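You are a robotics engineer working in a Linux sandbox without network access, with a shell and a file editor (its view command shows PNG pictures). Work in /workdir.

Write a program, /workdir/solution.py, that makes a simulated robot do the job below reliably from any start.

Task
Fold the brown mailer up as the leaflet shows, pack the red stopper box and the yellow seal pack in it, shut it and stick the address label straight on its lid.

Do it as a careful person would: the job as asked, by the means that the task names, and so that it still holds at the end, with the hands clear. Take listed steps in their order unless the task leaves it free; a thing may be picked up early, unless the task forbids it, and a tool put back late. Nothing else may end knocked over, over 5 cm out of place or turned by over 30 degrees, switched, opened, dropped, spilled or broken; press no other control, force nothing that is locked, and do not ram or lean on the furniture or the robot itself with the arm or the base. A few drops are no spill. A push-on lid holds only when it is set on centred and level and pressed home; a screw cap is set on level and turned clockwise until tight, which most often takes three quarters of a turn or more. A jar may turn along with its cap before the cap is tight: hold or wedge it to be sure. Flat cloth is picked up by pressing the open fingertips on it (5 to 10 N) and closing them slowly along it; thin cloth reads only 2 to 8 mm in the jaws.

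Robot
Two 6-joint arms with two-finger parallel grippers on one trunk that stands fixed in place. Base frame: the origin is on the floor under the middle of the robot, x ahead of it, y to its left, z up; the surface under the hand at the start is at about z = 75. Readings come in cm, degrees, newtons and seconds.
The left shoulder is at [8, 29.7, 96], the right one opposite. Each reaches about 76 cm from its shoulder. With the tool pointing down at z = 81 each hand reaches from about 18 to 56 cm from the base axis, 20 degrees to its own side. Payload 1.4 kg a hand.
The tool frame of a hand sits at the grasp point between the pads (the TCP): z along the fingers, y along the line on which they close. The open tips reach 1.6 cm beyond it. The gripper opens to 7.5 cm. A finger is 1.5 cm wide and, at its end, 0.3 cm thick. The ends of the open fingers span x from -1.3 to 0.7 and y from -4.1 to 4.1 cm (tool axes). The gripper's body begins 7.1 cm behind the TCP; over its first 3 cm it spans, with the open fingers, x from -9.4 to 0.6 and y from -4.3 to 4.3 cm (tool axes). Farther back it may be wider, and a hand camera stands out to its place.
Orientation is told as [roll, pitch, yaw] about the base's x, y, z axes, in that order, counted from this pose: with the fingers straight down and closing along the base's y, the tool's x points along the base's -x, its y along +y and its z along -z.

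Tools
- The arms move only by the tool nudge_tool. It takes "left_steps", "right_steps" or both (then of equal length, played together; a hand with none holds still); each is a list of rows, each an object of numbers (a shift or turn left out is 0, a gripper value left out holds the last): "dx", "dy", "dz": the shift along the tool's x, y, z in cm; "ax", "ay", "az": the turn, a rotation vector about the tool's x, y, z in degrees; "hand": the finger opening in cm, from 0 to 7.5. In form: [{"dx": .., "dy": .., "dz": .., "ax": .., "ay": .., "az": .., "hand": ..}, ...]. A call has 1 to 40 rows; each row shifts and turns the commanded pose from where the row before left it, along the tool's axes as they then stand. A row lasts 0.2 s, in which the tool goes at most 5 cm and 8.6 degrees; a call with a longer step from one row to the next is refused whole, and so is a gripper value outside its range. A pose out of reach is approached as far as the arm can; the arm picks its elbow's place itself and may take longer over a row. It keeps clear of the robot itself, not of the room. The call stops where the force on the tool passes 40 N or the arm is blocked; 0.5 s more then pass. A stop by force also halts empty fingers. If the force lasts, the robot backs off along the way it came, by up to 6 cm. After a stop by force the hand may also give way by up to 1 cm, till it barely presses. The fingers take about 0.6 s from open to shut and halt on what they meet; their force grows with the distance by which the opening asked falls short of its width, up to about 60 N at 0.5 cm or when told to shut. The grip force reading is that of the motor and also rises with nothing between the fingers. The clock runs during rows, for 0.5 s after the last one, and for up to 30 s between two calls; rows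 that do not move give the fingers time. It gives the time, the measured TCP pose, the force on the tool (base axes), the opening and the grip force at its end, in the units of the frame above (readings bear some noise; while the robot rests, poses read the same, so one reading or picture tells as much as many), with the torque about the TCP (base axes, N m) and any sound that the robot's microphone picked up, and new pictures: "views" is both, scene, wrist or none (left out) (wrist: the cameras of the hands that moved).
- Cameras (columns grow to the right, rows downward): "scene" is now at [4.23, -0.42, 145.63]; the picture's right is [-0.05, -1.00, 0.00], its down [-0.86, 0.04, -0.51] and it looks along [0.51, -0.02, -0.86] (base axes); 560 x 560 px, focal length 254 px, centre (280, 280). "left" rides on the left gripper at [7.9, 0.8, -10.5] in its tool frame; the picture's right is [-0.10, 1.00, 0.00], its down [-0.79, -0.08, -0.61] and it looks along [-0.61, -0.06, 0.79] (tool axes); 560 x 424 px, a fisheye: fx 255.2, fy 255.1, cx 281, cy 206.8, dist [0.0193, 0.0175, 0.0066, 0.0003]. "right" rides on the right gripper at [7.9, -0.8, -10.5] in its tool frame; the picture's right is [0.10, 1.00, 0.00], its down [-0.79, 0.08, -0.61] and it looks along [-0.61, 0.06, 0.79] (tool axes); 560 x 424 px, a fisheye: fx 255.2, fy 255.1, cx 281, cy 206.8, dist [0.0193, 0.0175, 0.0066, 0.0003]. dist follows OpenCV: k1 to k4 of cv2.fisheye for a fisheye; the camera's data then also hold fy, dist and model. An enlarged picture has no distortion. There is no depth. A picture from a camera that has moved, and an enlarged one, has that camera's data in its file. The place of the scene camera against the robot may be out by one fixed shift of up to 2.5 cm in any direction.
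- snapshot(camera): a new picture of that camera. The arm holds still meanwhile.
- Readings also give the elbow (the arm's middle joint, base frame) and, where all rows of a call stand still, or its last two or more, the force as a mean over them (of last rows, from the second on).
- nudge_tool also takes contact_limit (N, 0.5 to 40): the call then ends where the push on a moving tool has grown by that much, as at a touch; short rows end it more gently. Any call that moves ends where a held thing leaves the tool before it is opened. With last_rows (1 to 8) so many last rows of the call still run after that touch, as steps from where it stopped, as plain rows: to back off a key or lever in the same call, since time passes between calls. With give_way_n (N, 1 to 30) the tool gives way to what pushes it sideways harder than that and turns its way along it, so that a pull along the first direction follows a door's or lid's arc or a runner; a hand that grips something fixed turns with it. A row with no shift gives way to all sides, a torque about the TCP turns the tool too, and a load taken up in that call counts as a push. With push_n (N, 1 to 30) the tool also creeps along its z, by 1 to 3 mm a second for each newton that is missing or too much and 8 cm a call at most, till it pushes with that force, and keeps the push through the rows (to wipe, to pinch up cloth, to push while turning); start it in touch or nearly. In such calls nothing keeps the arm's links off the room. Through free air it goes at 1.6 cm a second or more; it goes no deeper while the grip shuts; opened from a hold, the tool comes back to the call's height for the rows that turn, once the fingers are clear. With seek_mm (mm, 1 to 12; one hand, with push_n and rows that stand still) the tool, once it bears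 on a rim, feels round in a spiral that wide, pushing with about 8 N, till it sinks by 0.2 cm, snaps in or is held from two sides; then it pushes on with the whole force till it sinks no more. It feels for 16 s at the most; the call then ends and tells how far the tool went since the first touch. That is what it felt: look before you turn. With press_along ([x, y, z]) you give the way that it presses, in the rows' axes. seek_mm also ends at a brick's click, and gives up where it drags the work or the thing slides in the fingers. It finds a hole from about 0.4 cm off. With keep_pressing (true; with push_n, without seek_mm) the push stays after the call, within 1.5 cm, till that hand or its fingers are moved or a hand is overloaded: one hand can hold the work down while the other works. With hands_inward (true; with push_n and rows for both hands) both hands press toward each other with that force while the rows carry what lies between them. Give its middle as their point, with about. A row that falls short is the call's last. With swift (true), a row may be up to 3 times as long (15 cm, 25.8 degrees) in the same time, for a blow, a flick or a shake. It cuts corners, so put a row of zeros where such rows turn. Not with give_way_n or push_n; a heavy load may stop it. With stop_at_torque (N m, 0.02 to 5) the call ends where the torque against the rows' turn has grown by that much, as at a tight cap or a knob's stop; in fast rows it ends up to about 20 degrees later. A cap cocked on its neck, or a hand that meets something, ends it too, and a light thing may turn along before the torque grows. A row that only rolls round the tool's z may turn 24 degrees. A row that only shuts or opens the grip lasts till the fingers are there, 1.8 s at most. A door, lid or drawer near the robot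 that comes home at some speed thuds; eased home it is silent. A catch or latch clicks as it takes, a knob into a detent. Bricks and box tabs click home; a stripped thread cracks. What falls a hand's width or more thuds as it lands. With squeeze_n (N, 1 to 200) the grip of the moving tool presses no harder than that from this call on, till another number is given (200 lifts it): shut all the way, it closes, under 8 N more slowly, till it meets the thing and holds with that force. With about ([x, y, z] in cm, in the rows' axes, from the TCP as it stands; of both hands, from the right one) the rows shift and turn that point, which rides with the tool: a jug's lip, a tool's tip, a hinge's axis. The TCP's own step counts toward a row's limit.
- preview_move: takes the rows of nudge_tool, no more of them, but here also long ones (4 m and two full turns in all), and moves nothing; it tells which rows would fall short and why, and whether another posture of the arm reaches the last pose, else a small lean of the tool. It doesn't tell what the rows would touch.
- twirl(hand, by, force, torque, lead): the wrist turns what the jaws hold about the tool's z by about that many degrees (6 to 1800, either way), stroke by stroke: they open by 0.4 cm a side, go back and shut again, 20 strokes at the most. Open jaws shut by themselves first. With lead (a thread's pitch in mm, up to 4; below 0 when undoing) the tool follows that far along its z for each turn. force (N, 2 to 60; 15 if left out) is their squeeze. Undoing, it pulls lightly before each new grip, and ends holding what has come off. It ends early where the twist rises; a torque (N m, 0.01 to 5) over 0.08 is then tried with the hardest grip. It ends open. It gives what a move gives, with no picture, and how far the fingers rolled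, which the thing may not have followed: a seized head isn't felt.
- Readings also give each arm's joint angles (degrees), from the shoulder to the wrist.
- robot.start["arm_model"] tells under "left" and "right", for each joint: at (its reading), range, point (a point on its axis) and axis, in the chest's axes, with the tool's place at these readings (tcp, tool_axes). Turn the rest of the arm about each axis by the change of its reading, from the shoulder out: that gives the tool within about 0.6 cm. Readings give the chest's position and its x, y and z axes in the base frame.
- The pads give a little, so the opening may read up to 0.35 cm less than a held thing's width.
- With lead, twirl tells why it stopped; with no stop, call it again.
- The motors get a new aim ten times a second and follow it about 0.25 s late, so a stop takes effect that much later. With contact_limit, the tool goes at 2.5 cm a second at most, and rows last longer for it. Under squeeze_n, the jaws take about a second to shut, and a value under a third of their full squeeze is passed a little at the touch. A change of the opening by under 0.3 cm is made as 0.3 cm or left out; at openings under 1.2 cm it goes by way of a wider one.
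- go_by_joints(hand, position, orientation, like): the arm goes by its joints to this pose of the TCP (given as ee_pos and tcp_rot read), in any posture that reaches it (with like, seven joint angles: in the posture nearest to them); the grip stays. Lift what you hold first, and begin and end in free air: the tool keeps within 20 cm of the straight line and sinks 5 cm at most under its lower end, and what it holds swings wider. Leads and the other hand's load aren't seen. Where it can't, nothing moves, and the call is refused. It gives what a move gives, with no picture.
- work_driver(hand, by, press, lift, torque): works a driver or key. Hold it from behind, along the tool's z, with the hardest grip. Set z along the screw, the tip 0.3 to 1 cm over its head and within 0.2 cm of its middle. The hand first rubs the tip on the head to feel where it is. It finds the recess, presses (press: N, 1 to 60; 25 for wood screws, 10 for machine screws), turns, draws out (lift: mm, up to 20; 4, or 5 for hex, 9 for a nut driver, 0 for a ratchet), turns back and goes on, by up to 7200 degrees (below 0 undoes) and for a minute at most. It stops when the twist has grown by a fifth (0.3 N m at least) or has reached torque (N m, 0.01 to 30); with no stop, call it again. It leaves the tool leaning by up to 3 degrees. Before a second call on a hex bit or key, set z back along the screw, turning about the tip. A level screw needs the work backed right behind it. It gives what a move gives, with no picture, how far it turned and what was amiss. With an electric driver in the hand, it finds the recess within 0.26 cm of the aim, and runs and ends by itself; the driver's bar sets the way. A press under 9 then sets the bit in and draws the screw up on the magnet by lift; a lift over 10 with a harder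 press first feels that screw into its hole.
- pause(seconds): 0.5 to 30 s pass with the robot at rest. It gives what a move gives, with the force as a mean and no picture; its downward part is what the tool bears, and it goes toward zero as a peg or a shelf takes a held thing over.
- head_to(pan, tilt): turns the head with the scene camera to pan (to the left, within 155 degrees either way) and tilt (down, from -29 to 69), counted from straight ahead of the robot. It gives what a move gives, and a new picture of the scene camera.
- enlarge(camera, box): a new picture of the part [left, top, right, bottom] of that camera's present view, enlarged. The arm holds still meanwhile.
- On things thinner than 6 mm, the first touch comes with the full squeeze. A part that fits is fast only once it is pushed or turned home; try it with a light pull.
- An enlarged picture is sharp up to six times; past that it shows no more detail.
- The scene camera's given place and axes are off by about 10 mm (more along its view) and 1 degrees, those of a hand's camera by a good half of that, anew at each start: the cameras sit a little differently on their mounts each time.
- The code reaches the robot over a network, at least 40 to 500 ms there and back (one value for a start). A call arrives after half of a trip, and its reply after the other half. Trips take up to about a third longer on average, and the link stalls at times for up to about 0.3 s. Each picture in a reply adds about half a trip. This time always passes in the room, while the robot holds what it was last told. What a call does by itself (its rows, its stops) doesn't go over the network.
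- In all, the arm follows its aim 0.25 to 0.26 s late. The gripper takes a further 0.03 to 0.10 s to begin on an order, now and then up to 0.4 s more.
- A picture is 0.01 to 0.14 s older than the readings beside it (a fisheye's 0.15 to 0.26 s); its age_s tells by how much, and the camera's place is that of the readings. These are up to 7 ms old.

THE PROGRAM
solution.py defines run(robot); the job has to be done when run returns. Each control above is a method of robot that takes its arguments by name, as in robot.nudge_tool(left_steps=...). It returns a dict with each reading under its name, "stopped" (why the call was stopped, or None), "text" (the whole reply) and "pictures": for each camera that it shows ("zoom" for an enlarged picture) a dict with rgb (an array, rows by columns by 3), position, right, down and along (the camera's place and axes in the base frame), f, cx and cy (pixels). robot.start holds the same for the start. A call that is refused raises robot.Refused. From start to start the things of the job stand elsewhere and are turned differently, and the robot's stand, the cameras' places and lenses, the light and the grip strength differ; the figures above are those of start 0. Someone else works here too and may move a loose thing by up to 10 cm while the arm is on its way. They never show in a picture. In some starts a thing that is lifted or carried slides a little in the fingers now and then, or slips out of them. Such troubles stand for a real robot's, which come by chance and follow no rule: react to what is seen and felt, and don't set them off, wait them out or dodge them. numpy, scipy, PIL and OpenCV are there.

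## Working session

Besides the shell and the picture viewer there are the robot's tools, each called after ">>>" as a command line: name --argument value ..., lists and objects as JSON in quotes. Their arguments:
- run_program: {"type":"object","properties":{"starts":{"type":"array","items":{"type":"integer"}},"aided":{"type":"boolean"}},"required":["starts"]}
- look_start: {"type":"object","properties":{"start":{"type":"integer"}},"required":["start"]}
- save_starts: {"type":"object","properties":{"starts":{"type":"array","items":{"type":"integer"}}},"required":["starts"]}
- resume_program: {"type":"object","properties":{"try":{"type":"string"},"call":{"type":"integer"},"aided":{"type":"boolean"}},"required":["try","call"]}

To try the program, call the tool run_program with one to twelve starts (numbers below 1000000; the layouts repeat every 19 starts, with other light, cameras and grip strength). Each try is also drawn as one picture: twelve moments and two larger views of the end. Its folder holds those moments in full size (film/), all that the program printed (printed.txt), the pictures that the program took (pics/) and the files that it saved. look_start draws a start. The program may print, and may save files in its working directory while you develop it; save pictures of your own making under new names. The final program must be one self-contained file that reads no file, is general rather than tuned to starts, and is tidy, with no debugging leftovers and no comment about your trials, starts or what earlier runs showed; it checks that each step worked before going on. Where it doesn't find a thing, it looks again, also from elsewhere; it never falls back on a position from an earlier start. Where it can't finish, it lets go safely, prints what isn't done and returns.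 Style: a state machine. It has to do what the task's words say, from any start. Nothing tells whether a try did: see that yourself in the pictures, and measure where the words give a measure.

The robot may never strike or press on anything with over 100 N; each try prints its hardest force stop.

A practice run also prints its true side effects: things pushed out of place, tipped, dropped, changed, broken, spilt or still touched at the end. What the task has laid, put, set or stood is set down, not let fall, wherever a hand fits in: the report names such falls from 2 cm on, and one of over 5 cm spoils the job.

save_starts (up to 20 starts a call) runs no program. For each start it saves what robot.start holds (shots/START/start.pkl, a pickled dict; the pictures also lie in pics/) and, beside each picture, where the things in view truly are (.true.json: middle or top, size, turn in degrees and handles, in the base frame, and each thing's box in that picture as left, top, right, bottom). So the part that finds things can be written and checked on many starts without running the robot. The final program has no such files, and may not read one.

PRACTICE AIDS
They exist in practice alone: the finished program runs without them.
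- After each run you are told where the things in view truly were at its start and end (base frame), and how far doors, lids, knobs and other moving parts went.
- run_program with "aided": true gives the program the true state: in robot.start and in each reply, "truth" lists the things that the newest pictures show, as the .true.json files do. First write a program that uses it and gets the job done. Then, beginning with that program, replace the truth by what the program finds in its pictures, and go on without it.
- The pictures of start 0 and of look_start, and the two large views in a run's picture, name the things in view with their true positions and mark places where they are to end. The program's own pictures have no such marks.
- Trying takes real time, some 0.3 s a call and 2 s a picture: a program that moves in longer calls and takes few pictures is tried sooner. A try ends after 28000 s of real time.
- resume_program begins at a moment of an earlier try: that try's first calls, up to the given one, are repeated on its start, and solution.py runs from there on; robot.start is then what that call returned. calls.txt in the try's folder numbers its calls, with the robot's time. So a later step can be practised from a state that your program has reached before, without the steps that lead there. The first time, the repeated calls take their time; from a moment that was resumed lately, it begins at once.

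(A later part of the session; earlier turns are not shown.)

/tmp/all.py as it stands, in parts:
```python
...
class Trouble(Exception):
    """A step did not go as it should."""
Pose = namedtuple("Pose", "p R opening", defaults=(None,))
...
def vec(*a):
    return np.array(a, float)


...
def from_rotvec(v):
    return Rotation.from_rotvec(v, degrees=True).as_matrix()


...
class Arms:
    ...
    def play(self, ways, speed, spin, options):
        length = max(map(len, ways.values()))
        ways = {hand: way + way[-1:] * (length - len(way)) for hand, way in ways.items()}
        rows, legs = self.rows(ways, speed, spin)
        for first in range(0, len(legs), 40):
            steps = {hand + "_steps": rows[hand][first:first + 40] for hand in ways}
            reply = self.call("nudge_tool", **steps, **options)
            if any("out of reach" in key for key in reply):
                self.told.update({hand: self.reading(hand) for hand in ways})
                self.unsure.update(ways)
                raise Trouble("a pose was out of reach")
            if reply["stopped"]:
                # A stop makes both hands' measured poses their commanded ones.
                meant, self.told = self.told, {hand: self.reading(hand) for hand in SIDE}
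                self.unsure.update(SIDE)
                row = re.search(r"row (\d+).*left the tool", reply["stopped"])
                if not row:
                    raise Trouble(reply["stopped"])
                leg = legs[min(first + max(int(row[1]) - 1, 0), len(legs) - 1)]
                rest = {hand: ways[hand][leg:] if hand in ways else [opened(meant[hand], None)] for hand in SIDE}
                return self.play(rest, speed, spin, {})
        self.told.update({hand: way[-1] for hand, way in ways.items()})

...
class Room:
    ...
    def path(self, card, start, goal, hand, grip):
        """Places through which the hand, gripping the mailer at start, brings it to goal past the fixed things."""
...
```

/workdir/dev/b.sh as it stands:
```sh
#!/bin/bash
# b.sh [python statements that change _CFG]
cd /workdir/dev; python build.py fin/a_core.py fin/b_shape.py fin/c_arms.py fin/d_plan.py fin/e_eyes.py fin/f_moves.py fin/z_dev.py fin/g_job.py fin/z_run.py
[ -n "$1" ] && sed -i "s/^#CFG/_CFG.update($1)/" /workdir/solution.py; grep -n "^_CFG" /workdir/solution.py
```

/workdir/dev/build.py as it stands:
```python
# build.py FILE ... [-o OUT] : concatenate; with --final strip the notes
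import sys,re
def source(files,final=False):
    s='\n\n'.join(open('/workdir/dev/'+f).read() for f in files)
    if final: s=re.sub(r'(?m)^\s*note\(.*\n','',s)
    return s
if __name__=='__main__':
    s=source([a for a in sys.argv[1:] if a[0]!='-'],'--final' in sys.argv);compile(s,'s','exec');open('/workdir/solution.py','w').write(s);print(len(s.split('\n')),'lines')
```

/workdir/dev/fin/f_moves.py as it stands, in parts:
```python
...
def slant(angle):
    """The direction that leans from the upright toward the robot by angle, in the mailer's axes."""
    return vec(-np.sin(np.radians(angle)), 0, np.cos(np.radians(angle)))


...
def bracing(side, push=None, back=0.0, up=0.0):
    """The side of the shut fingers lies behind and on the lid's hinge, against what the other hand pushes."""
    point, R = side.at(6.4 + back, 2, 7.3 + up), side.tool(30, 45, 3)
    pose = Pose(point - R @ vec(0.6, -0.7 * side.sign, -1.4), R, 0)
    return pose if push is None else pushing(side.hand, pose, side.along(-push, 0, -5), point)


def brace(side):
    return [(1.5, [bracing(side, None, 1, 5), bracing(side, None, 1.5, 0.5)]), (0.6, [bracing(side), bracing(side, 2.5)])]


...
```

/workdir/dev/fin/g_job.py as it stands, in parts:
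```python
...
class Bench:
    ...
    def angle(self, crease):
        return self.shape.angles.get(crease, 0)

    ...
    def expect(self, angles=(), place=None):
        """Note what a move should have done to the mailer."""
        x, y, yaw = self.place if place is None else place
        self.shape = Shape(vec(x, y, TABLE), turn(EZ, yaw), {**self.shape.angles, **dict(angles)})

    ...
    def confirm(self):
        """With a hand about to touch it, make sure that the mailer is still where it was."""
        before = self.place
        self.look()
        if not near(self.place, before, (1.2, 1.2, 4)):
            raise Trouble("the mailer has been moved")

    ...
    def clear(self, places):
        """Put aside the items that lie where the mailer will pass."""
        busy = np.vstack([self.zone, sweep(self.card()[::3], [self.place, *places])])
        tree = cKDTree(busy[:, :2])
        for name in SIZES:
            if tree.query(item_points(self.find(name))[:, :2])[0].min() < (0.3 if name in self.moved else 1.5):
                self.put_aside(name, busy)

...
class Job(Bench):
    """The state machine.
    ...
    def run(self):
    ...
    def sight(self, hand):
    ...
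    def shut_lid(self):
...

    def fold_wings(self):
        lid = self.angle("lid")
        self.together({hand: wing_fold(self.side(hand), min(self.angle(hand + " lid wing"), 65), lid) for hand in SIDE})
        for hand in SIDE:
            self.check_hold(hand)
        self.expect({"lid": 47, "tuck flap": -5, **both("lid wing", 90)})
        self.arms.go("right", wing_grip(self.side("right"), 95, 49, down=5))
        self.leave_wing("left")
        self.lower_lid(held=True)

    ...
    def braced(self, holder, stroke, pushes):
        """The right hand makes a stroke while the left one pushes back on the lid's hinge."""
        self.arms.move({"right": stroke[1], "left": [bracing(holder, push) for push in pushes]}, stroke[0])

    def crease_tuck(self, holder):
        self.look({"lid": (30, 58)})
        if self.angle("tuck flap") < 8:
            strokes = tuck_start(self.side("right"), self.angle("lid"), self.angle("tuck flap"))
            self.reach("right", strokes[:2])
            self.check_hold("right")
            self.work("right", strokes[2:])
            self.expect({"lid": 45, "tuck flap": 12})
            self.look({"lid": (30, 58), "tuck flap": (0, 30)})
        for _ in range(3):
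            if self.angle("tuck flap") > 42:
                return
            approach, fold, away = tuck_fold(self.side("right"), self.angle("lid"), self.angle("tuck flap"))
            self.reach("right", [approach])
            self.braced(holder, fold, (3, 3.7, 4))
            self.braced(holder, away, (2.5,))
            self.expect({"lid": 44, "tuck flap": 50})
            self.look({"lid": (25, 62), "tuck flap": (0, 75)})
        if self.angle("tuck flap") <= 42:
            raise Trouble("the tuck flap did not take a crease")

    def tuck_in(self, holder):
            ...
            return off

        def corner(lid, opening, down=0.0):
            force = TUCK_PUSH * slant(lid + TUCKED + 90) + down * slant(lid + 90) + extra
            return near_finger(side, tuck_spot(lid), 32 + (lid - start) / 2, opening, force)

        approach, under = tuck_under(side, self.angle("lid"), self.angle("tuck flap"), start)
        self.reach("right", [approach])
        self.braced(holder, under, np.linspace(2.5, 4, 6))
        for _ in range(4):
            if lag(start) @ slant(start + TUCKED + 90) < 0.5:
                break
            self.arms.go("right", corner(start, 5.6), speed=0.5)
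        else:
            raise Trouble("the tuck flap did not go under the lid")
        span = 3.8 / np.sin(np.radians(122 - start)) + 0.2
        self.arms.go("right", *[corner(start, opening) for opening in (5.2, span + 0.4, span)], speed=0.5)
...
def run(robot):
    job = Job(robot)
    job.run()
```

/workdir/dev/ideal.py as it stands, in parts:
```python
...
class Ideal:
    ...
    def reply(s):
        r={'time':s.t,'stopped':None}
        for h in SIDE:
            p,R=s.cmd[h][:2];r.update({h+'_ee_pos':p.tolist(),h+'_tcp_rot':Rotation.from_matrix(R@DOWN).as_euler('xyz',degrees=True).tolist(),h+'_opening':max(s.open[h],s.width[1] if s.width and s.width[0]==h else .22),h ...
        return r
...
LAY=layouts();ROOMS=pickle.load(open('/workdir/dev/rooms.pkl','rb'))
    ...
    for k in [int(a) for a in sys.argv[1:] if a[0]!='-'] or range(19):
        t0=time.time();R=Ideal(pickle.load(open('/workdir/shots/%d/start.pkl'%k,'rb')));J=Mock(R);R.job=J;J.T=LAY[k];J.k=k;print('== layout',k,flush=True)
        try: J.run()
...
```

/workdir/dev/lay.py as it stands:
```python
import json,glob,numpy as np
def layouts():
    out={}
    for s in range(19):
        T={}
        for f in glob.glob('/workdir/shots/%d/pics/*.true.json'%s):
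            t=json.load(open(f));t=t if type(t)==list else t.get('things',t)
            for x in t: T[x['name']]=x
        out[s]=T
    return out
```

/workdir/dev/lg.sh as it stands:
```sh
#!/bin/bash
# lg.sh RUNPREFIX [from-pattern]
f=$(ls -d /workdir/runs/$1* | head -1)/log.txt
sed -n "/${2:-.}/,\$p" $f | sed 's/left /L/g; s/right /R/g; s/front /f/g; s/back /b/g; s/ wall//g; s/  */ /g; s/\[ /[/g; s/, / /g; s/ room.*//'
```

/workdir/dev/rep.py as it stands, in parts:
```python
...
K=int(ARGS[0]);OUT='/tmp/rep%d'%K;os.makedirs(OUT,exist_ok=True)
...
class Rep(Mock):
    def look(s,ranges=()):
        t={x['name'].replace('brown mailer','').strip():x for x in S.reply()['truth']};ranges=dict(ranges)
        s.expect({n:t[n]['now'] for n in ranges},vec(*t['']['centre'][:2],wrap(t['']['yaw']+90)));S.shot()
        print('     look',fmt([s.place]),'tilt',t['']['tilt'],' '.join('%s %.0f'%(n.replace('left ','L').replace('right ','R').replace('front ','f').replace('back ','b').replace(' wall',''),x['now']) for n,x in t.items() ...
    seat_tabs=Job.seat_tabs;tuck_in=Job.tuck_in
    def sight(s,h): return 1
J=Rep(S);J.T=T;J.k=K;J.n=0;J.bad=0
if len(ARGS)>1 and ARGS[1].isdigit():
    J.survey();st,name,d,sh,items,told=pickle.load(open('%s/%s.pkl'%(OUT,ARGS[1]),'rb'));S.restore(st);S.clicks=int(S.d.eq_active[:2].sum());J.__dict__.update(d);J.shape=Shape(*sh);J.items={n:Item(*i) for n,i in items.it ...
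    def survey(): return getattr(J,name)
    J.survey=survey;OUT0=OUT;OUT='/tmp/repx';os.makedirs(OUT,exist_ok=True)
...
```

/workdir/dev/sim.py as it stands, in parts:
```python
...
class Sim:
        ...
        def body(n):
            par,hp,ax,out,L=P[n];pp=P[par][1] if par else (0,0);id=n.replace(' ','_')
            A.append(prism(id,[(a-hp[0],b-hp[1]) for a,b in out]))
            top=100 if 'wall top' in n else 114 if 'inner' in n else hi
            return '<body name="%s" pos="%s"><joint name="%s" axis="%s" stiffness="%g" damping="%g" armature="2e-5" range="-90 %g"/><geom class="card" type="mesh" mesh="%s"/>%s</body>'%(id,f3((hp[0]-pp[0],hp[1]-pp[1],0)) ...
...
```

```bash
cd /workdir/dev; sed -n '/^def wings/,$p' f2.py | cut -c1-230 | head -150
```

```text
def wings(g):
    F={h:lid_frame(g,h)[0] for h in SIDE};PH=P_['ph'];TH=P_['th'];A=P_['th0']
    for h,f in F.items():
        p,R,o=wing_pose(f,0,0,7,tool=A);go(g,h,g.jpath(h,p-R[:,2]*6,R,7)+[(p,R,7)])
    g.move({h:[wing_pose(f,A*k,0,o,tool=A) for k,o in ((0,5),(.3,3),(.6,1.5),(1,0),(1,0))] for h,f in F.items()},squeeze_n=200);see(g)
    g.move({h:[wing_pose(f,th,0,0,1.5) for th in np.linspace(A,TH,7)] for h,f in F.items()},speed=1.5,spin=5);see(g)
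    g.move({h:[wing_pose(f,TH,PH*k,0,P_['wF']) for k in np.linspace(0,1,6)] for h,f in F.items()},speed=1.5,spin=4);see(g,lid=47,tuck_flap=-8)
    g.lid=F['left'],PH-2;go(g,'right',[wing_pose(F['right'],TH,PH,0,P_['wF2'])]);leave_wing(g,'left')
def leave_wing(g,h):
    p,R=g.pose(h);go(g,h,[(p,R,None),(p,R,1.5)]);go(g,h,[(p-R[:,2]*5.5,R,1.5)],speed=1)
    go(g,h,[(p-R[:,2]*5.5+fr(g,h).d(3,5,3),R,1.5)]);see(g)
def e2(a): return vec(-np.sin(np.radians(a)),np.cos(np.radians(a)))
def blade(f,h,ph,t,lean,d,gap=0,F=None):
    E=vec(6.25,7.2)+12*e2(ph)+6.56*e2(ph+t)+gap*e2(45+lean);R=f.R(0,P_['tout'],lean);P=f.p(E[0],P_['tv'],E[1]);p=P-R@vec(-.6-d,0,1.6-d)
    return (p,R,0) if F is None else pushing(h,p,R,f.d(F[0],0,F[1]),P)+(0,)
def edge_force(ph,t,ML,x):
    N=26*x/6.56;C=np.clip((N*(6.56+12*np.cos(np.radians(t)))-ML)/(12*np.sin(np.radians(max(t,1)))),0,P_['Cmax'])
    return N*e2(ph+t+90)-C*e2(ph+t)
def on_lid(f,a,r,F=(0,0),gap=0,v=2,R=None):
    L=vec(6.25,7.2)+r*e2(a)+(.15+gap)*e2(a-90);R=f.R(*(R or (P_['ly'],P_['lo'],0)));P=f.p(L[0],v,L[1]);p=P-R@vec(.4,0,1.6)
    return pushing(f.h,p,R,f.d(F[0],0,F[1]),P)+(0,)
def lid_felt(g,f):
    p,R=g.pose(f.h);u,_,z=f.M.T@(p+R@vec(.4,0,1.6)-f.o);return np.degrees(np.arctan2(6.25-u,z-7.2))+1
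def lid_force(a,N): return N*e2(a+90)-.35*N*e2(a)*min(1,(90-a)/30)
def lower_lid(g,k):
    f,ph=g.lid;r=8.5;R=(0,40,0)
    go(g,k,g.jpath(k,*on_lid(f,ph,r,gap=4,R=R))+[on_lid(f,ph,r,gap=1,R=R)])
    go(g,k,[on_lid(f,ph,r,lid_force(ph,2.5),R=R)],speed=.6);leave_wing(g,OTHER[k]);f,ph=lid_frame(g,k);A=P_['LA'];N=4
    for j in range(2):
        go(g,k,[on_lid(f,a,r,lid_force(a,n),R=R) for a,n in zip(np.linspace(ph,A,4),np.linspace(2.5,N,4))],speed=.8)
        for i in range(3):
            e=A-lid_felt(g,f)
            if e<2.5 or e>30: break
            N+=e*.0175*r/.45;go(g,k,[on_lid(f,A,r,lid_force(A,N),R=R)],speed=.5)
        g.note('   T felt %.0f N %.1f'%(lid_felt(g,f),N));see(g)
        go(g,k,[on_lid(f,A,r,R=R),on_lid(f,42,r,gap=2,R=R)],speed=1);see(g,lid=46,tuck_flap=0);f,ph=lid_frame(g,k)
        if ph>42: break
        A+=47-ph
def bracing(g,H=0,gap=(0,0)):
    f,_=g.hold;R=f.R(P_['by'],P_['bo'],P_['bl']);C=f.p(6.4+gap[0],P_['bv'],7.3+gap[1]);p=C-R@vec(.6,-.7*f.s,-1.4)
    return (p,R,0) if H is None else pushing(f.h,p,R,f.d(-P_['bH']-H,0,-P_['bV']),C)+(0,)
def brace(g,k):
    g.hold=lid_frame(g,k)
    go(g,k,[bracing(g,None,(1,5)),bracing(g,None,(1.5,.5))],speed=1.5);go(g,k,[bracing(g,None),bracing(g)],speed=.6);see(g)
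def hold_lid(g,k):
    f,ph=lid_frame(g,k);r=P_['r2']
    go(g,k,[bracing(g,None,(.7,0)),bracing(g,None,(1,5)),on_lid(f,ph,r,gap=1.5)],speed=1.5);see(g);f,ph=lid_frame(g,k)
    servo(g,k,on_lid(f,ph,r,gap=1.5)[0],1);f.o=f.o+g.cmd[k][0]-on_lid(f,ph,r,gap=1.5)[0];g.hold=f,ph
    go(g,k,[on_lid(f,ph,r),holding(g,0)],speed=.5);see(g)
def holding(g,H,V=0,a=None):
    f,ph=g.hold;return on_lid(f,a or ph,P_['r2'],(-2-H,-P_['V4']-V))
def pinch_tuck(f,ph,t,o,back=0,F=(0,0)):
    K=vec(6.25,7.2)+12*e2(ph);d=e2(ph+t);P=K+5.2*d;sg=np.radians(P_['sg'])
    D=f.d(d[0],0,d[1]);W=f.d(0,1,0);R=axes(-np.cos(sg)*W-np.sin(sg)*D,W*np.sin(sg)-D*np.cos(sg));p=f.p(P[0],P_['pv'],P[1])-R[:,2]*back
    return pushing(f.h,p,R,f.d(F[0],0,F[1]),p)+(o,)
def crease_tuck(g,h):
    f,ph=lid_frame(g,h);t0=angle(g,'tuck flap');A=P_['pa'];T=P_['al']-A
    go(g,h,g.jpath(h,*pinch_tuck(f,ph,t0,4,6))+[pinch_tuck(f,ph,t0,4)]);go(g,h,[pinch_tuck(f,ph,t0,0)],squeeze_n=200);see(g)
    go(g,h,[pinch_tuck(f,ph+(A-ph)*x,t0+(T-t0)*x,0,F=-1.5*min(1,2*x)*e2(A+90)) for x in np.linspace(0,1,5)],speed=.8,spin=4);see(g)
    go(g,h,[pinch_tuck(f,A,T/2,0),pinch_tuck(f,A,T/2,2),pinch_tuck(f,A,T/2,2,6)],speed=1.5);see(g,lid=A,tuck_flap=12)
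def tuck(g,h):
    f,ph=lid_frame(g,h);t0=angle(g,'tuck flap');d=P_['ed'];k=OTHER[h]
    go(g,h,g.jpath(h,*blade(f,h,ph,t0,0,d,3))+[blade(f,h,ph,t0,0,d,.5)])
    for W in P_['TT']:
        g.move({h:[blade(f,h,a,t,max(0,a+t-118),d,F=edge_force(a,t,ML,x)) for a,t,ML,x in W],k:[bracing(g,1.5*x) for a,t,ML,x in W]},speed=.6);see(g)
    g.move({h:[blade(f,h,45,t,max(0,45+t-118),d) for t in (80,60,45)]+[blade(f,h,45,45,0,d,2)],k:[bracing(g)]},speed=1.5);see(g,lid=45,tuck_flap=48)
def shut(g,h):
    k=OTHER[h];f,ph=lid_frame(g,h);t0=angle(g,'tuck flap');d=P_['d'];T=P_['T'];L0=P_['L0'];N=P_['MT']/d;A=np.clip(ph,40,48);O=P_['o0'];L1=P_['L1']
    def near(ph,t,gap=0): return vec(6.25,7.2)+12*e2(ph)+d*e2(ph+t)-(.15+gap)*e2(ph+t+90)
    def way(L,lean,o,F=(0,0),finger=-1): return f.way((L[0],P_['sv'],L[1]),(90,0,lean,P_['OUT']),o,finger,(F[0],0,F[1]))
    def off(L):
        p,R=g.pose(h);return L-(f.M.T@(p+R@vec(0,-f.s*g.now[h+'_opening']/2,1.6)-f.o))[[0,2]]
    go(g,h,g.jpath(h,*way(near(ph,t0,4),L1,O))+[way(near(ph,t0,1),L1,O)]);X=np.linspace(0,1,6)
    g.move({h:[way(near(ph+(A-ph)*x,t0+(T-t0)*x),L1+(L0-L1)*x,O,N*x*e2(A+t0+(T-t0)*x+90)-P_['C2']*np.sin(3.14*x)**.5*e2(A+t0+(T-t0)*x)) for x in X],k:[bracing(g,1.5*x) for x in X]},speed=.8,spin=4);see(g)
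    f=lid_frame(g,h)[0];o=d*np.sin(np.radians(T))/np.sin(np.radians(90-A+L0))+P_['loose'];F=N*e2(A+T+90);B=np.zeros(2)
    def correct(L):
        e=off(L);g.note('   T off',np.round(e,1),np.round(F+B,1));return np.clip(e,-1.5,1.5)*vec(1/.75,1/.3)*.8*(np.abs(e)>.25)
    n=e2(A+T+90)
    for i in range(3):
        ph,t=lid_frame(g,h)[1],angle(g,'tuck flap');m=e2(ph+t+90);slip=-.7*(off(near(ph,t))@m)*m;f.o=f.o+f.d(slip[0],0,slip[1])
        B+=correct(near(A,T))
        if t>110 or ph>56: break
        go(g,h,[way(near(A,T),L0,O,F+B)],speed=.5);see(g);f=lid_frame(g,h)[0]
    go(g,h,[way(near(A,T),L0,x,F+B) for x in (5.2,o+.4,o)],speed=.5);see(g)
    B+=correct(near(A,T));a=A
    for i in range(8):
        a=min(a+7,P_['low']);F=N*e2(a+T+90)+P_['TN']*e2(a+90)*min(1,(i+1)/2)
        go(g,h,[way(near(a,T),L0+(a-A)*P_['follow'],o,F+B)],speed=.6,spin=3)
        if P_['dbg']: see(g)
        e=off(near(a,T));B+=correct(near(a,T))
        if a>=P_['low'] and e[1]>-.5: break
    def far(a,r,lean,o,N,gap=0): return way(vec(6.25,7.2)+r*e2(a)+(.15+gap)*e2(a-90),lean,o,N*e2(a+90),1)
    g.move({h:[far(a+1,8,30,5,6),far(a+2,8,18,6,6),far(a+4,8.3,10,7.5,6)],k:[bracing(g)]},speed=.6,spin=4);see(g,lid=70)
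    go(g,h,[far(80,8.6,8,7.5,7),far(90,9,5,7.5,8),far(90,9,5,7.5,15)],speed=.6);see(g)
    go(g,k,[bracing(g,None,(1,0)),bracing(g,None,(2,8))],speed=1.5);rise(g,h,8);g.call('pause',seconds=P_['wait']);see(g,26)
def thing(g,n):
    g.zoom(g.items[n],26);t=[t for t in g.now['truth'] if t['name']==n][0];g.items[n]=vec(*t['centre']);g.note('   item',t['centre'],t['yaw'],t['tilt']);return t
def pick(g,h,n,leans,backs=(0,)):
    t=thing(g,n);c=vec(*t['centre'][:2],75.8);best=None
    for lean in leans:
        for back in backs:
            for k in (0,180):
                M=turn(EZ,t['yaw']+k);R=M@turn(EY,-lean)@DOWN;p=c-M[:,0]*back-R@TIP
                if best is None and min(joints_for(h,p+EZ*z,R)[1] for z in (0,5))>6: best=(p,R,lean,back)
    if best is None: return
    p,R,lean,back=best;go(g,h,g.jpath(h,p+EZ*5,R,7.5));servo(g,h,p+EZ*5);d=g.cmd[h][0]-p-EZ*5
    go(g,h,[(p+d,R,7.5)],speed=1);servo(g,h,p,1);go(g,h,[g.cmd[h]+(0,)],squeeze_n=25);thing(g,n)
    go(g,h,[(p+EZ*5,R,0)],speed=1);thing(g,n);return lean,back,t['size'][1]
def pack(g,h,n,v):
    away(g,h,7.5);g.zoom(g.items[n],26);G=pick(g,h,n,(30,35,25,40))
    if not G:
        lean,back,w=pick(g,h,n,(50,60,70,75),(1,2,3));R=turn(EY,-lean)@DOWN;p=vec(57-back,32,75.8)-R@TIP
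        go(g,h,[(p+EZ*4,R,0)],speed=1.5);go(g,h,[(p+EZ*.5,R,0)],speed=.6);servo(g,h,p,2);go(g,h,[g.cmd[h]+(7.5,),(p+EZ*6,R,7.5)],speed=1.5)
        g.items[n]=vec(57,32,76);away(g,h,7.5);G=pick(g,h,n,(30,35,25,40))
    lean,back,w=G;see(g);f=fr(g,h);R=(0,0,lean);u=.4-back
    go(g,h,[(g.cmd[h][0]+EZ*5,g.cmd[h][1],0),f.way((u-1,27,11.5),R),f.way((u-3,22,11.5),R),f.way((u-3,v,11.5),R),f.way((u,v,10),R)],speed=2);servo(g,h,f.way((u,v,10),R)[0])
    go(g,h,[(g.cmd[h][0]-EZ*8,g.cmd[h][1],0)],speed=1);servo(g,h,f.way((u,v,1.15),R)[0],2);g.items[n]=f.p(u,v,1);thing(g,n)
    go(g,h,[g.cmd[h]+(w+.7,)]);go(g,h,[(g.cmd[h][0]+f.d(-1,-np.sign(v)*.4,10),g.cmd[h][1],None)],speed=1);go(g,h,[f.way((-4,16,13),R,w+.7)]);thing(g,n);see(g)
def label(g,az,p):
    h='right';go(g,h,g.jpath(h,vec(20,-50,97),DOWN,4.5));g.head(-35,55);g.items['address label']=vec(41,-40,82.5);t=thing(g,'address label');L=vec(*t['centre']);d=turn(EZ,t['yaw']+90)@EX
    def look(at,size=22):
        g.zoom(at,size);g.note('   label',[(x['centre'],x['yaw'],x['tilt']) for x in g.now['truth'] if 'label' in x['name']])
    z=turn(EZ,az)@d;lat=np.cross(EZ,z);R=turn(lat,p)@axes(z,lat);off=1.2*az/30;tip=L-d*2.95-np.cross(EZ,d)*off
    go(g,h,g.jpath(h,*at(tip-z*3+EZ*7,R,4.5))+[at(tip-z*3,R,4.5)]);go(g,h,[at(tip,R,4.5)],speed=1,views='wrist');look(L)
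    go(g,h,[at(tip,R,0)],squeeze_n=15,views='wrist');look(L)
    go(g,h,[at(tip+EZ*2-d,R,0)],speed=.5);go(g,h,[at(tip+EZ*8-d*2,R,0)],speed=1,views='wrist');look(L+EZ*5)
    inhand=R.T@turn(lat,p)@np.c_[d,np.cross(EZ,d),EZ];g.head(0,62);see(g);o,M=g.box;o=o+EZ*7.25
    def way(q,far,lift,op=0):
        B=M@turn(EY,q);return at(o+M@vec(4.25-far,-1.75-off,.25+lift),B@inhand.T,op)
    go(g,h,g.jpath(h,*way(35,5.9,12))+[way(35,5.9,6)],views='wrist');look(o+EZ*4,26)
    go(g,h,[way(35,5.9,4.1)],speed=.5);look(o,26);go(g,h,[way(35,6.7,2.5),way(35,7.1,1)],speed=.5,views='wrist');look(o,26)
    k='left';f=shifted(fr(g,k),EZ*7.25);R=(70,35,5);go(g,k,g.jpath(k,*f.way((2,-.5,6),R))+[f.way((2,-.5,1.5),R)]);go(g,k,[f.way((2,-.5,.25),R,F=(0,0,-6))],speed=.6);look(o,26)
    go(g,h,[way(35,7.1,1.3,1.3)]);go(g,h,[way(35,10,1.3,1.3)],speed=.5);go(g,h,[way(35,11,8,1.3)],views='wrist');look(o,26);see(g)
    rise(g,'left',8);away(g,h);away(g,'left');look(o,26);see(g,26)
P_=dict(MT=23,o0=5.6,L1=18,ly=40,sg=75,pv=3,pa=45,al=81,wo=27,E=(160,160),ehold=0,Z=1.7,cb=38,cu=1.5,sq=5,pz=1.2,pF=12,cx=43,earback=4,b0=-2,sb=32,U=-.5,N=4,aim=88,out=20,sx=40,bx=37,bF=4,drag=1.5,NN=(14,22),hold=0,eo=(2.3,2.3),ph
def stage(g,n):
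    if n==0: away(g,'left');back_ear(g,'left');back_ear(g,'right');see(g)
    if n==1: away(g,'right');haul(g,'left',(P_['cx'],1))
    if n==2: front_wall(g,'right');rise(g,'left',12);away(g,'left');see(g)
    if n==3:
        haul(g,'right',(P_['bx'],0));front_ear(g,'left');g.G=grip_ear(g,'left',0,P_['b0']);unpinch(g,'right',3,9);see(g);front_ear(g,'right')
    if n==4: back_wall(g,'right')
    if n==5: side(g,'left');clinch(g,'left')
    if n==6:
        go(g,'left',[g.cmd['left']+(0,)],squeeze_n=25);unpinch(g,'right',3,8);p,R=g.cmd['left'];go(g,'left',[(p+vec(44,7,75)-g.box[0]*vec(1,1,0)-EZ*75,R,0)],speed=1);see(g);carry(g,'left',(43.5,7),2);see(g)
        go(g,'right',[fr(g,'right').way((-2,16,11),(0,10,30),0)]);side(g,'right');clinch(g,'right')
        for h in SIDE: unpinch(g,h,3,7);p,R=g.cmd[h];go(g,h,[(p+fr(g,h).d(-3,10,3),R,3)])
        see(g)
    if n==6.5: away(g,'right');pack(g,'left','yellow seal pack',-3.1);pack(g,'left','red stopper box',3.2);away(g,'left')
    if n==7: wings(g);lower_lid(g,'left');brace(g,'left')
```

```bash
cd /workdir/dev; ls ../runs | tail -45 | head -32 | tr '\n' ' '; for r in 031_start28; do ./lg.sh $r | grep -E " T |==" | cut -c1-150 | sed 's/; [LR][a-z ]* -\?[0-9]*//g' | tail -42; done
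```

```text
024_start47 024_start9 025_start28 026_start28 027_start28 027_start47 027_start9 028_start28 028_start47 028_start66 028_start9 029_start28 030_start28 031_start28 032_start190 032_start191 032_start193 032_start194 032_start195 032_start198 032_start200 032_start202 032_start203 032_start205 032_start207 032_start208 033_start202 034_start202 035_start28 035_start9 036_start6 037_start6  T 205 M [43.7 8.8 75.1] -88.0 0; fwall 89; tuck flap 1; bwall 89
 T 206 M [43.7 8.8 75.1] -88.0 0; fwall 89; tuck flap 1; bwall 89
== stage 7
 T 210 M [44.2 8.8 75.2] -88.0 0; lid 1
 T 212 M [44.1 8.8 75.2] -90.0 0; lid -1; tuck flap -13; Rout
 T 214 M [44.0 8.6 75.1] -89.0 0; lid 47
 T 219 M [44.0 8.6 75.2] -89.0 0; lid 47; fwall 89; tuck flap 
 T 225 M [42.8 8.4 75.2] -93.0 0; lid 42; tuck flap -1; Loute
 T felt 67 N 4.0
 T 227 M [42.8 8.4 75.2] -93.0 0; lid 67; tuck flap -1; fwall 
 T 229 M [42.7 8.4 75.1] -93.0 0; lid 45; tuck flap -1; bwall 91; Linner
 T 232 M [42.0 8.5 75.1] -91.0 0; bwall 91; lid 45
== stage 8
 T 235 M [41.9 8.5 75.1] -91.0 0; bwall 91; tuck flap -1; lid 46;
 T 237 M [41.9 8.5 75.2] -91.0 0; bwall 91; tuck flap 34; lid 45; fwall 90; 
 T 239 M [41.8 8.6 75.1] -91.0 0; bwall 91; tuck flap 14; lid 45; fwall 90; Rwa
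== stage 8.5
 T 242 M [41.7 8.5 75.2] -90.0 0; bwall 91; tuck flap 44; lid 45; fwall 90; Rwa
 T 244 M [41.7 8.5 75.2] -90.0 0; bwall 91; tuck flap 67; lid 46; fwall 90; Rwa
 T 246 M [41.7 8.5 75.1] -90.0 0; bwall 91; fwall 90; tuck flap 100; lid 43;
 T 248 M [41.7 8.5 75.1] -90.0 0; bwall 91; tuck flap 50; lid 43; fwall 90; Rwa
== stage 9
 T 251 M [41.6 8.5 75.2] -90.0 0; bwall 91; tuck flap 122; lid 40; fwall 90;
 T off [-0.8 -0.8] [5.1 -1.7]
 T 253 M [41.6 8.5 75.1] -89.0 0; tuck flap 131; bwall 91; lid 40; fwall 90top
 T off [-1.1 0.1] [4.3 -4. ]
 T 255 M [41.6 8.5 75.1] -89.0 0; tuck flap 129; bwall 91; lid 49; fwall 90top
 T off [-0.7 0.2] [2.3 -4.5]
 T 257 M [41.6 8.5 75.1] -89.0 0; tuck flap 125; bwall 91; lid 60; fwall 90;
 T off [0. 0.5] [1. -5.2]
 T 259 M [41.6 8.5 75.1] -89.0 0; tuck flap 125; bwall 91; lid 64; fwall 90;
 T off [-0.2 -0.1] [1.4 -3.4]
 T 261 M [41.6 8.5 75.1] -89.0 0; tuck flap 125; bwall 91; lid 66; fwall 90;
 T off [-0.3 -0.3] [1.5 -3.2]
 T 263 M [38.6 8.0 75.1] -93.0 0; lid 75; tuck flap 101; bwall 91; fwall 89
 T 265 M [38.6 8.0 75.1] -93.0 0; lid 91; bwall 91; tuck flap 88; fwall 89
 T 269 M [38.6 8.0 75.1] -93.0 0; lid 91; fwall 89; tuck flap 88; bwall 91
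 T 273 M [38.6 8.0 75.1] -93.0 0; lid 91; fwall 89; tuck flap 88; bwall 91
```

```bash
cd /workdir/dev; python - <<'EOF'
p='fin/f_moves.py';s=open(p).read()
s=s.replace("(0.6, [bracing(side), bracing(side, 2.5)])]","(0.6, [bracing(side), bracing(side, 1.5)])]")
open(p,'w').write(s)
p='fin/g_job.py';s=open(p).read()
s=s.replace("self.braced(holder, fold, (3, 3.7, 4))","self.braced(holder, fold, (2.5, 3.5, 4))")
s=s.replace("self.braced(holder, away, (2.5,))","self.braced(holder, away, (2, 1.5))")
s=s.replace("np.linspace(2.5, 4, 6))","np.linspace(2, 4, 6))")
open(p,'w').write(s)
p='rep.py';s=open(p).read()
s=s.replace("ranges=dict(ranges)\n","ranges=dict(ranges)\n        if 'lid' in ranges and t['lid']['now']<80: b=np.radians(90-t['back wall']['now']);K=vec(7.1*np.sin(b),0,7.1*np.cos(b)-7.1)+12*slant(t['lid']['now']-np.degrees(b));e=np.degrees(np.arctan2(-K[0],K[2]));t['tuck flap']['now']+=t['lid']['now']-np.degrees(b)-e;t['lid']['now']=e\n")
s=s.replace("    def sight(s,h): return 1","    def sight(s,h): return 1\n    def shut_lid(s):\n        i=S.m.body('blank').id\n        if S.m.body_mass[i]<.1: S.m.body_mass[i]+=.12;S.m.body_inertia[i]*=5\n        return Job.shut_lid(s)")
open(p,'w').write(s)
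EOF
timeout 575 python rep.py 4 22 2>&1 | cut -c1-200 | sed 's/ [LR]\(wall top\|inner\) [0-9]*//g'| tail -70
```

```text
   stations [43.0,2.0,0.0] [34.0,0.0,0.0] [44.0,5.0,0.0] [35.0,1.0,0.0] [44.0,5.0,0.0]
     plan 3.5s
       touched: 
   == survey 1 t 591.8 #21
       touched: 
   == shut_lid 1 t 591.8 #22
     look [44.0,4.7,0.0] tilt 0 bwall 81 lid -14 tuck flap 5 Llid wing -0 Rlid wing -0
Trouble in shut_lid: the left hand cannot reach its place
   TROUBLE the left hand cannot reach its place
       touched: 
   == shut_lid 2 t 591.8 #23
     look [44.0,4.7,0.0] tilt 0 bwall 81 lid -14 tuck flap 5 Llid wing -0 Rlid wing -0
Trouble in shut_lid: the left hand cannot reach its place
   TROUBLE the left hand cannot reach its place
       touched: 
   == shut_lid 3 t 591.8 #24
     look [44.0,4.7,0.0] tilt 0 bwall 81 lid -14 tuck flap 5 Llid wing -0 Rlid wing -0
Trouble in shut_lid: the left hand cannot reach its place
   TROUBLE the left hand cannot reach its place
touched 
```

```bash
cd /workdir/dev; python - <<'EOF'
p='fin/g_job.py';s=open(p).read()
s=s.replace("""    def fold_wings(self):
        lid = self.angle("lid")
""","""    def fold_wings(self):
        lid = max(self.angle("lid"), -4)
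""")
open(p,'w').write(s)
EOF
timeout 575 python rep.py 4 22 2>&1 | cut -c1-200 | sed 's/ [LR]\(wall top\|inner\) [0-9]*//g'| tail -70; grep -v "plan " /tmp/ideal.txt | sed -n '/layout 11/,$p' | cut -c1-200 | sed 's/fixedr stick_label[^;]*;\?//g'
```

```text
   stations [43.0,2.0,0.0] [34.0,0.0,0.0] [44.0,5.0,0.0] [35.0,1.0,0.0] [44.0,5.0,0.0]
     plan 2.7s
       touched: 
   == survey 1 t 591.8 #21
       touched: 
   == shut_lid 1 t 591.8 #22
     look [44.0,4.7,0.0] tilt 0 bwall 81 lid -14 tuck flap 5 Llid wing -0 Rlid wing -0
     look [44.0,4.7,0.0] tilt 0 bwall 81 lid -0
     look [43.3,5.6,-5.0] tilt 4 bwall 82 lid 46
   route left 4 0
   lid short 3.6 4
   lid short 1.9 5.2
     look [42.4,5.3,0.0] tilt 0 lid 42
     look [40.7,5.3,3.0] tilt 0 lid 41
   route right 4 0
     look [40.1,6.0,4.0] tilt 0 bwall 82 lid 40 tuck flap 18
   route right 4 0
     look [40.1,5.9,5.0] tilt 0 bwall 82 lid 39 tuck flap 52
   route right 4 0
   lag 40.0 [-0.5,0.0,-1.2] [-0.6,0.0,-3.3]
   lag 40.0 [0.2,0.0,-0.0] [-0.6,0.0,-3.3]
   lag 47.0 [0.9,0.0,0.8] [0.4,0.0,-1.2]
   lag 54.0 [0.5,0.0,0.3] [0.9,0.0,-0.4]
   lag 61.0 [-0.1,0.0,-0.5] [0.9,0.0,-1.7]
   lag 67 [-0.3,0.0,-0.6] [0.6,0.0,-3.4]
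   lag 67 [-0.1,0.0,-0.4] [0.6,0.0,-4.5]
       touched: left fingera|left_lid_wing 50, right fingera|right_lid_wing 55, left fingerb|tuck_flap 3, right fingerb|tuck_flap 7, left fingera|lid 9, back_wall|left fingera 3, back_wall|left finger
   == shut_lid 2 t 694.0 #23
     look [39.8,5.8,5.0] tilt 0 bwall 82 lid 100 tuck flap 79 Llid wing 88 Rlid wing 88
       touched: 
   == stick_label 1 t 703.4 #24
     look [39.8,5.8,5.0] tilt 0 bwall 82 lid 100 tuck flap 79
   on lid 0 0 0 0
   label grasp 35 20 6
   route right 3 0
     look [39.8,5.8,5.0] tilt 0 bwall 82 tuck flap 79
   in hand 0 0 0 0.9
       touched: left fingera|lid 6, right fingerb|right_wall_top 1
   == stick_label 2 t 766.6 #25
     look [39.8,5.8,5.0] tilt 0 bwall 82 lid 100 tuck flap 79
   on lid 0 0 0 0.9
Done. The label lies 0 degrees off straight.
touched 
== layout 11
     stations [43.0,4.0,0.0] [36.0,1.0,0.0] [44.0,5.0,0.0] [39.0,3.0,0.0] [48.0,6.0,5.0]
     aside yellow seal pack ('left', Grasp(lean=30, back=0, askew=0, roll=0, end=0)) [51.8,33.5,13.0] [53.5,35.0,-34.0]
     aside red stopper box ('left', Grasp(lean=45, back=0, askew=0, roll=-10, end=0)) [69.1,27.0,55.0] [67.0,27.5,-2.3]
     label grasp 35 28 6
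Done. The label lies 0 degrees off straight.
     t 865 calls 260 cpu 15  
== layout 12
     stations [43.0,2.0,0.0] [37.0,0.0,0.0] [44.0,5.0,0.0] [40.0,0.0,0.0] [42.0,5.0,0.0]
     shove (('wing', -1), ('wing', 1)) [43.5,7.0,-122.1]
     aside yellow seal pack ('left', Grasp(lean=52, back=0, askew=0, roll=0, end=0)) [62.0,17.2,-81.0] [62.5,24.5,-5.6]
     aside red stopper box ('left', Grasp(lean=30, back=0, askew=0, roll=0, end=0)) [39.8,24.2,-13.0] [32.5,29.0,17.8]
     shove (('front', 1), ('wing', -1)) [35.0,2.0,0.0]
     aside red stopper box ('left', Grasp(lean=30, back=0, askew=0, roll=0, end=0)) [32.5,29.0,17.8] [50.5,30.5,-19.4]
     label grasp 35 20 6
Done. The label lies 0 degrees off straight.
     t 954 calls 287 cpu 20  
== layout 13
     stations [40.0,8.0,0.0] [37.0,3.0,0.0] [44.0,5.0,0.0] [38.0,4.0,0.0] [41.0,6.0,-5.0]
     label grasp 35 20 6
Done. The label lies 0 degrees off straight.
     t 833 calls 249 cpu 57  
== layout 14
     stations [42.0,2.0,0.0] [37.0,0.0,0.0] [44.0,5.0,0.0] [40.0,0.0,0.0] [43.0,5.0,0.0]
     aside yellow seal pack ('left', Grasp(lean=30, back=0, askew=0, roll=0, end=0)) [49.7,22.2,-68.0] [58.0,24.5,-6.0]
     aside red stopper box ('left', Grasp(lean=30, back=0, askew=0, roll=0, end=0)) [35.9,31.1,-17.0] [34.0,35.0,30.1]
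     label grasp 42 20 6
Done. The label lies 0 degrees off straight.
     t 824 calls 251 cpu 17  
== layout 15
     stations [40.0,8.0,10.0] [36.0,3.0,5.0] [44.0,5.0,0.0] [36.0,3.0,5.0] [46.0,14.0,5.0]
     shove (('back', 1), ('front', -1)) [35.0,4.0,5.0]
     aside yellow seal pack ('left', Grasp(lean=30, back=0, askew=0, roll=0, end=0)) [50.8,46.7,-82.0] [49.0,47.0,21.6]
     label grasp 35 28 6
Done. The label lies 0 degrees off straight.
     t 870 calls 258 cpu 31  
== layout 16
     stations [43.0,2.0,0.0] [37.0,0.0,0.0] [44.0,5.0,0.0] [40.0,0.0,0.0] [44.0,5.0,-5.0]
     shove (('wing', 1), ('wing', -1)) [35.0,2.0,0.0]
     aside red stopper box ('left', Grasp(lean=30, back=0, askew=0, roll=0, end=0)) [47.7,32.6,-5.0] [47.5,35.0,-33.1]
     label grasp 42 20 2
Done. The label lies 0 degrees off straight.
     t 847 calls 249 cpu 14  
== layout 17
     stations [43.0,2.0,0.0] [37.0,0.0,0.0] [44.0,5.0,0.0] [40.0,0.0,0.0] [44.0,5.0,0.0]
     aside yellow seal pack ('left', Grasp(lean=52, back=3, askew=12, roll=0, end=0)) [75.7,12.2,-44.0] [67.0,24.5,-5.2]
     aside red stopper box ('left', Grasp(lean=30, back=0, askew=0, roll=0, end=0)) [53.2,23.1,5.0] [53.5,32.0,-17.6]
     label grasp 35 20 6
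Done. The label lies 0 degrees off straight.
     t 862 calls 260 cpu 16  
== layout 18
     stations [43.0,2.0,0.0] [37.0,0.0,0.0] [44.0,5.0,0.0] [40.0,0.0,0.0] [44.0,5.0,0.0]
     shove (('back', 1), ('front', -1)) [35.0,2.0,0.0]
     aside yellow seal pack ('left', Grasp(lean=30, back=0, askew=0, roll=0, end=0)) [47.1,26.1,-67.0] [50.5,33.5,-35.5]
     aside red stopper box ('left', Grasp(lean=30, back=0, askew=0, roll=0, end=0)) [58.0,17.6,12.0] [61.0,24.5,-5.7]
     label grasp 35 20 6
Done. The label lies 0 degrees off straight.
     t 863 calls 259 cpu 17  
```

```bash
cd /workdir/dev; cat > fuzz.py <<'EOF'
"""Random mishaps in the ideal world, to find Python errors: fuzz.py SEED0 COUNT"""
import sys,io,contextlib;sys.path.insert(0,'/workdir/dev');A=sys.argv[1:];sys.argv=['x']
import ideal
from ideal import *
ideal.note=lambda *a:TR.update([str(a[1])]) if a[0]=='TROUBLE' else 0
TR=Counter()
class FI(Ideal):
    def worst(s,*a): pass
    def nudge_tool(s,left_steps=None,right_steps=None,**k):
        for h,rr in (('left',left_steps),('right',right_steps)):
            for w in rr or ():
                p,R=s.cmd[h][:2];dp=vec(*[w.get(k,0) for k in ('dx','dy','dz')]);dr=vec(*[w.get(k,0) for k in ('ax','ay','az')])
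                assert np.linalg.norm(dp)<=5 and np.linalg.norm(dr)<=8.6 and 0<=w.get('hand',0)<=7.5 and len(rr)<=40 and all(type(v) is float for v in w.values()),w
                s.cmd[h]=Pose(p+R@dp,R@from_rotvec(dr));s.open[h]=w.get('hand',s.open[h])
        s.t+=2;r=s.reply();x=G.random()
        if x<.006: r['stopped']='the force on the tool passed 40 N'
        elif x<.012: r['stopped']='at row 2 the thing left the tool'
        elif x<.016: r['left hand out of reach']='x'
        return r
    def go_by_joints(s,**k): return s.reply()
class Fz(Mock):
    def look(s,ranges=()):
        ch={n:np.float64(G.uniform(*r) if G.random()<.07 else s.angle(n)+G.normal(0,1)) for n,r in dict(ranges).items()}
        s.expect(ch,s.place+G.normal(0,1,3)*((3,3,8) if G.random()<.03 else (.2,.2,.4)))
        if G.random()<.01: raise Trouble('look')
for seed in range(int(A[0]),int(A[0])+int(A[1])):
    G=np.random.default_rng(seed);k=seed%19;t0=time.time();R=FI(pickle.load(open('/workdir/shots/%d/start.pkl'%k,'rb')));J=Fz(R);R.job=J;J.T=LAY[k];J.k=k;o=io.StringIO()
    try:
        with contextlib.redirect_stdout(o): J.run()
    except Exception: print(traceback.format_exc()[-700:])
    print(seed,k,'%.0fs'%(time.time()-t0),o.getvalue().strip().split('\n')[-1][:40],dict(TR),flush=True);TR.clear()
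EOF
(timeout 400 python fuzz.py 0 19 > /tmp/fz1.txt 2>&1 &); timeout 400 python fuzz.py 100 19 > /tmp/fz2.txt 2>&1; sleep 5; cat /tmp/fz1.txt /tmp/fz2.txt | sed 's/the force on the tool passed 40 N/F/; s/a pose was out of reach/oor/; s/the mailer has been moved/moved/' | cut -c1-260
```

```text
0 0 11s Done. The label lies 0 degrees off strai {'oor': 4}
1 1 10s Done. The label lies 0 degrees off strai {'F': 2}
2 2 13s Done. The label lies 0 degrees off strai {'oor': 3, 'F': 1}
3 3 9s Not done: the front ears; the back and l {'F': 1, 'the left hand has no hold on the card': 11}
4 4 11s Done. The label lies 0 degrees off strai {'the left hand cannot reach its place': 1, 'F': 3, 'look': 1, 'the back wall did not come upright': 1}
5 5 12s Not done: the back ears; the front wall; {'F': 1, 'oor': 1, 'the left hand has no hold on the card': 9, 'moved': 2}
6 6 12s Done. The label lies 0 degrees off strai {'the right flap did not roll over': 1, 'oor': 2}
7 7 12s Done. The label lies 0 degrees off strai {'F': 4, 'moved': 1}
8 8 8s Not done: the front ears; the back and l {'oor': 1, 'the left hand cannot reach its place': 4, 'look': 1}
9 9 8s Done. The label lies 0 degrees off strai {'F': 1}
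  def take_label(s): r=super().take_label();s.stuck=1;return r
                         ~~~~~~~~~~~~~~~~~~^^
  File "/tmp/all.py", line 2365, in take_label
    (u, v, askew), overlap = self.eyes.label_at(self.arms.point("right", TIP) - M @ held.tip, M)
                                                ~~~~~~~~~~~~~~~^^^^^^^^^^^^^^
  File "/workdir/dev/ideal.py", line 71, in <lambda>
    p=s.arms.point;side=s.side('right');s.arms.point=lambda *a:side.at(*tuck_spot(sys._getframe(1).f_locals['lid']));super().tuck_in(h);s.arms.point=p
                                                                                  ~~~~~~~~~~~~~~~~~~~~~~~~~^^^^^^^
KeyError: "local variable ''lid'' is not defined"

10 10 10s Trouble in shut_lid: a pose was out of r {'oor': 2, 'look': 1, 'F': 1}
11 11 14s Done. The label lies 0 degrees off strai {'F': 1, 'oor': 1}
12 12 17s Done. The label lies 0 degrees off strai {'look': 3, 'oor': 1, 'moved': 1}
  def take_label(s): r=super().take_label();s.stuck=1;return r
                         ~~~~~~~~~~~~~~~~~~^^
  File "/tmp/all.py", line 2365, in take_label
    (u, v, askew), overlap = self.eyes.label_at(self.arms.point("right", TIP) - M @ held.tip, M)
                                                ~~~~~~~~~~~~~~~^^^^^^^^^^^^^^
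  File "/workdir/dev/ideal.py", line 71, in <lambda>
    p=s.arms.point;side=s.side('right');s.arms.point=lambda *a:side.at(*tuck_spot(sys._getframe(1).f_locals['lid']));super().tuck_in(h);s.arms.point=p
                                                                                  ~~~~~~~~~~~~~~~~~~~~~~~~~^^^^^^^
KeyError: "local variable ''lid'' is not defined"

13 13 59s Trouble in shut_lid: the force on the to {'F': 4, 'look': 1}
  def take_label(s): r=super().take_label();s.stuck=1;return r
                         ~~~~~~~~~~~~~~~~~~^^
  File "/tmp/all.py", line 2365, in take_label
    (u, v, askew), overlap = self.eyes.label_at(self.arms.point("right", TIP) - M @ held.tip, M)
                                                ~~~~~~~~~~~~~~~^^^^^^^^^^^^^^
  File "/workdir/dev/ideal.py", line 71, in <lambda>
    p=s.arms.point;side=s.side('right');s.arms.point=lambda *a:side.at(*tuck_spot(sys._getframe(1).f_locals['lid']));super().tuck_in(h);s.arms.point=p
                                                                                  ~~~~~~~~~~~~~~~~~~~~~~~~~^^^^^^^
KeyError: "local variable ''lid'' is not defined"

14 14 11s Trouble in shut_lid: the force on the to {'F': 2, 'oor': 1}
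15 15 24s Done. The label lies 0 degrees off strai {'moved': 1, 'look': 1, 'F': 1}
16 16 11s Done. The label lies 0 degrees off strai {'F': 2}
17 17 10s Not done: the back and left walls; the r {'oor': 1, 'F': 3, 'look': 1, 'the right hand cannot reach its place': 2}
18 18 10s Done. The label lies 0 degrees off strai {'F': 1, 'oor': 1, 'look': 2}
100 5 10s Done. The label lies 0 degrees off strai {'oor': 1, 'moved': 1}
101 6 30s Done. The label lies 0 degrees off strai {'the back wall did not come upright': 2, 'look': 1, 'oor': 1}
102 7 12s Not done: shutting the lid; the label {'the tuck flap is outside the front wall': 4}
103 8 13s Done. The label lies 0 degrees off strai {'oor': 2, 'moved': 1, 'the back wall did not come upright': 1, 'F': 2, 'look': 2}
104 9 10s Done. The label lies 0 degrees off strai {'F': 1}
105 10 10s Done. The label lies 0 degrees off strai {'oor': 1, 'moved': 1, 'F': 3, 'look': 2}
106 11 10s Not done: shutting the lid; the label {'F': 1, 'oor': 1, 'look': 1, 'the tuck flap is outside the front wall': 6}
107 12 15s Done. The label lies 0 degrees off strai {}
108 13 53s Done. The label lies 0 degrees off strai {'look': 1, 'F': 2, 'oor': 1}
  def take_label(s): r=super().take_label();s.stuck=1;return r
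                         ~~~~~~~~~~~~~~~~~~^^
  File "/tmp/all.py", line 2365, in take_label
    (u, v, askew), overlap = self.eyes.label_at(self.arms.point("right", TIP) - M @ held.tip, M)
                                                ~~~~~~~~~~~~~~~^^^^^^^^^^^^^^
  File "/workdir/dev/ideal.py", line 71, in <lambda>
    p=s.arms.point;side=s.side('right');s.arms.point=lambda *a:side.at(*tuck_spot(sys._getframe(1).f_locals['lid']));super().tuck_in(h);s.arms.point=p
                                                                                  ~~~~~~~~~~~~~~~~~~~~~~~~~^^^^^^^
KeyError: "local variable ''lid'' is not defined"

109 14 12s Trouble in shut_lid: the force on the to {'F': 2, 'look': 1}
110 15 23s Done. The label lies 0 degrees off strai {'look': 3, 'F': 2}
111 16 11s Done. The label lies 0 degrees off strai {'look': 1, 'F': 1}
112 17 11s Done. The label lies 0 degrees off strai {'look': 2, 'F': 1}
113 18 11s Not done: shutting the lid; the label {'look': 1, 'F': 2, 'the tuck flap is outside the front wall': 3}
114 0 11s Not done: the label {'F': 2, 'cannot reach the label': 6}
115 1 11s Done. The label lies 0 degrees off strai {'F': 2, 'look': 1}
116 2 9s Not done: the front ears; the back and l {'the right hand cannot reach its place': 7}
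  def take_label(s): r=super().take_label();s.stuck=1;return r
                         ~~~~~~~~~~~~~~~~~~^^
  File "/tmp/all.py", line 2365, in take_label
    (u, v, askew), overlap = self.eyes.label_at(self.arms.point("right", TIP) - M @ held.tip, M)
                                                ~~~~~~~~~~~~~~~^^^^^^^^^^^^^^
  File "/workdir/dev/ideal.py", line 71, in <lambda>
    p=s.arms.point;side=s.side('right');s.arms.point=lambda *a:side.at(*tuck_spot(sys._getframe(1).f_locals['lid']));super().tuck_in(h);s.arms.point=p
                                                                                  ~~~~~~~~~~~~~~~~~~~~~~~~~^^^^^^^
KeyError: "local variable ''lid'' is not defined"

117 3 12s Trouble in shut_lid: the force on the to {'F': 3}
118 4 12s Done. The label lies 0 degrees off strai {'oor': 2, 'F': 3}
```

```bash
cd /workdir/dev; sed -i "s/s.arms.point=lambda \*a:side.at(\*tuck_spot(sys._getframe(1).f_locals\['lid'\]));super().tuck_in(h);s.arms.point=p/s.arms.point=lambda *a:side.at(*tuck_spot(sys._getframe(1).f_locals['lid'])) if 'lid' in sys._getframe(1).f_locals else p(*a);super().tuck_in(h);s.arms.point=p/" ideal.py; ./b.sh "troubles=3,until=1080"; tail -5 ../solution.py
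```

```text
2451 lines
2415:_CFG = dict(stop=None, troubles=4, resume=None, until=1500)
2416:_CFG.update(troubles=3,until=1080)
        def survey(): return getattr(job, name)
        job.survey = survey
    try: job.run()
    except _Halt: pass
    finally: save_log()
```

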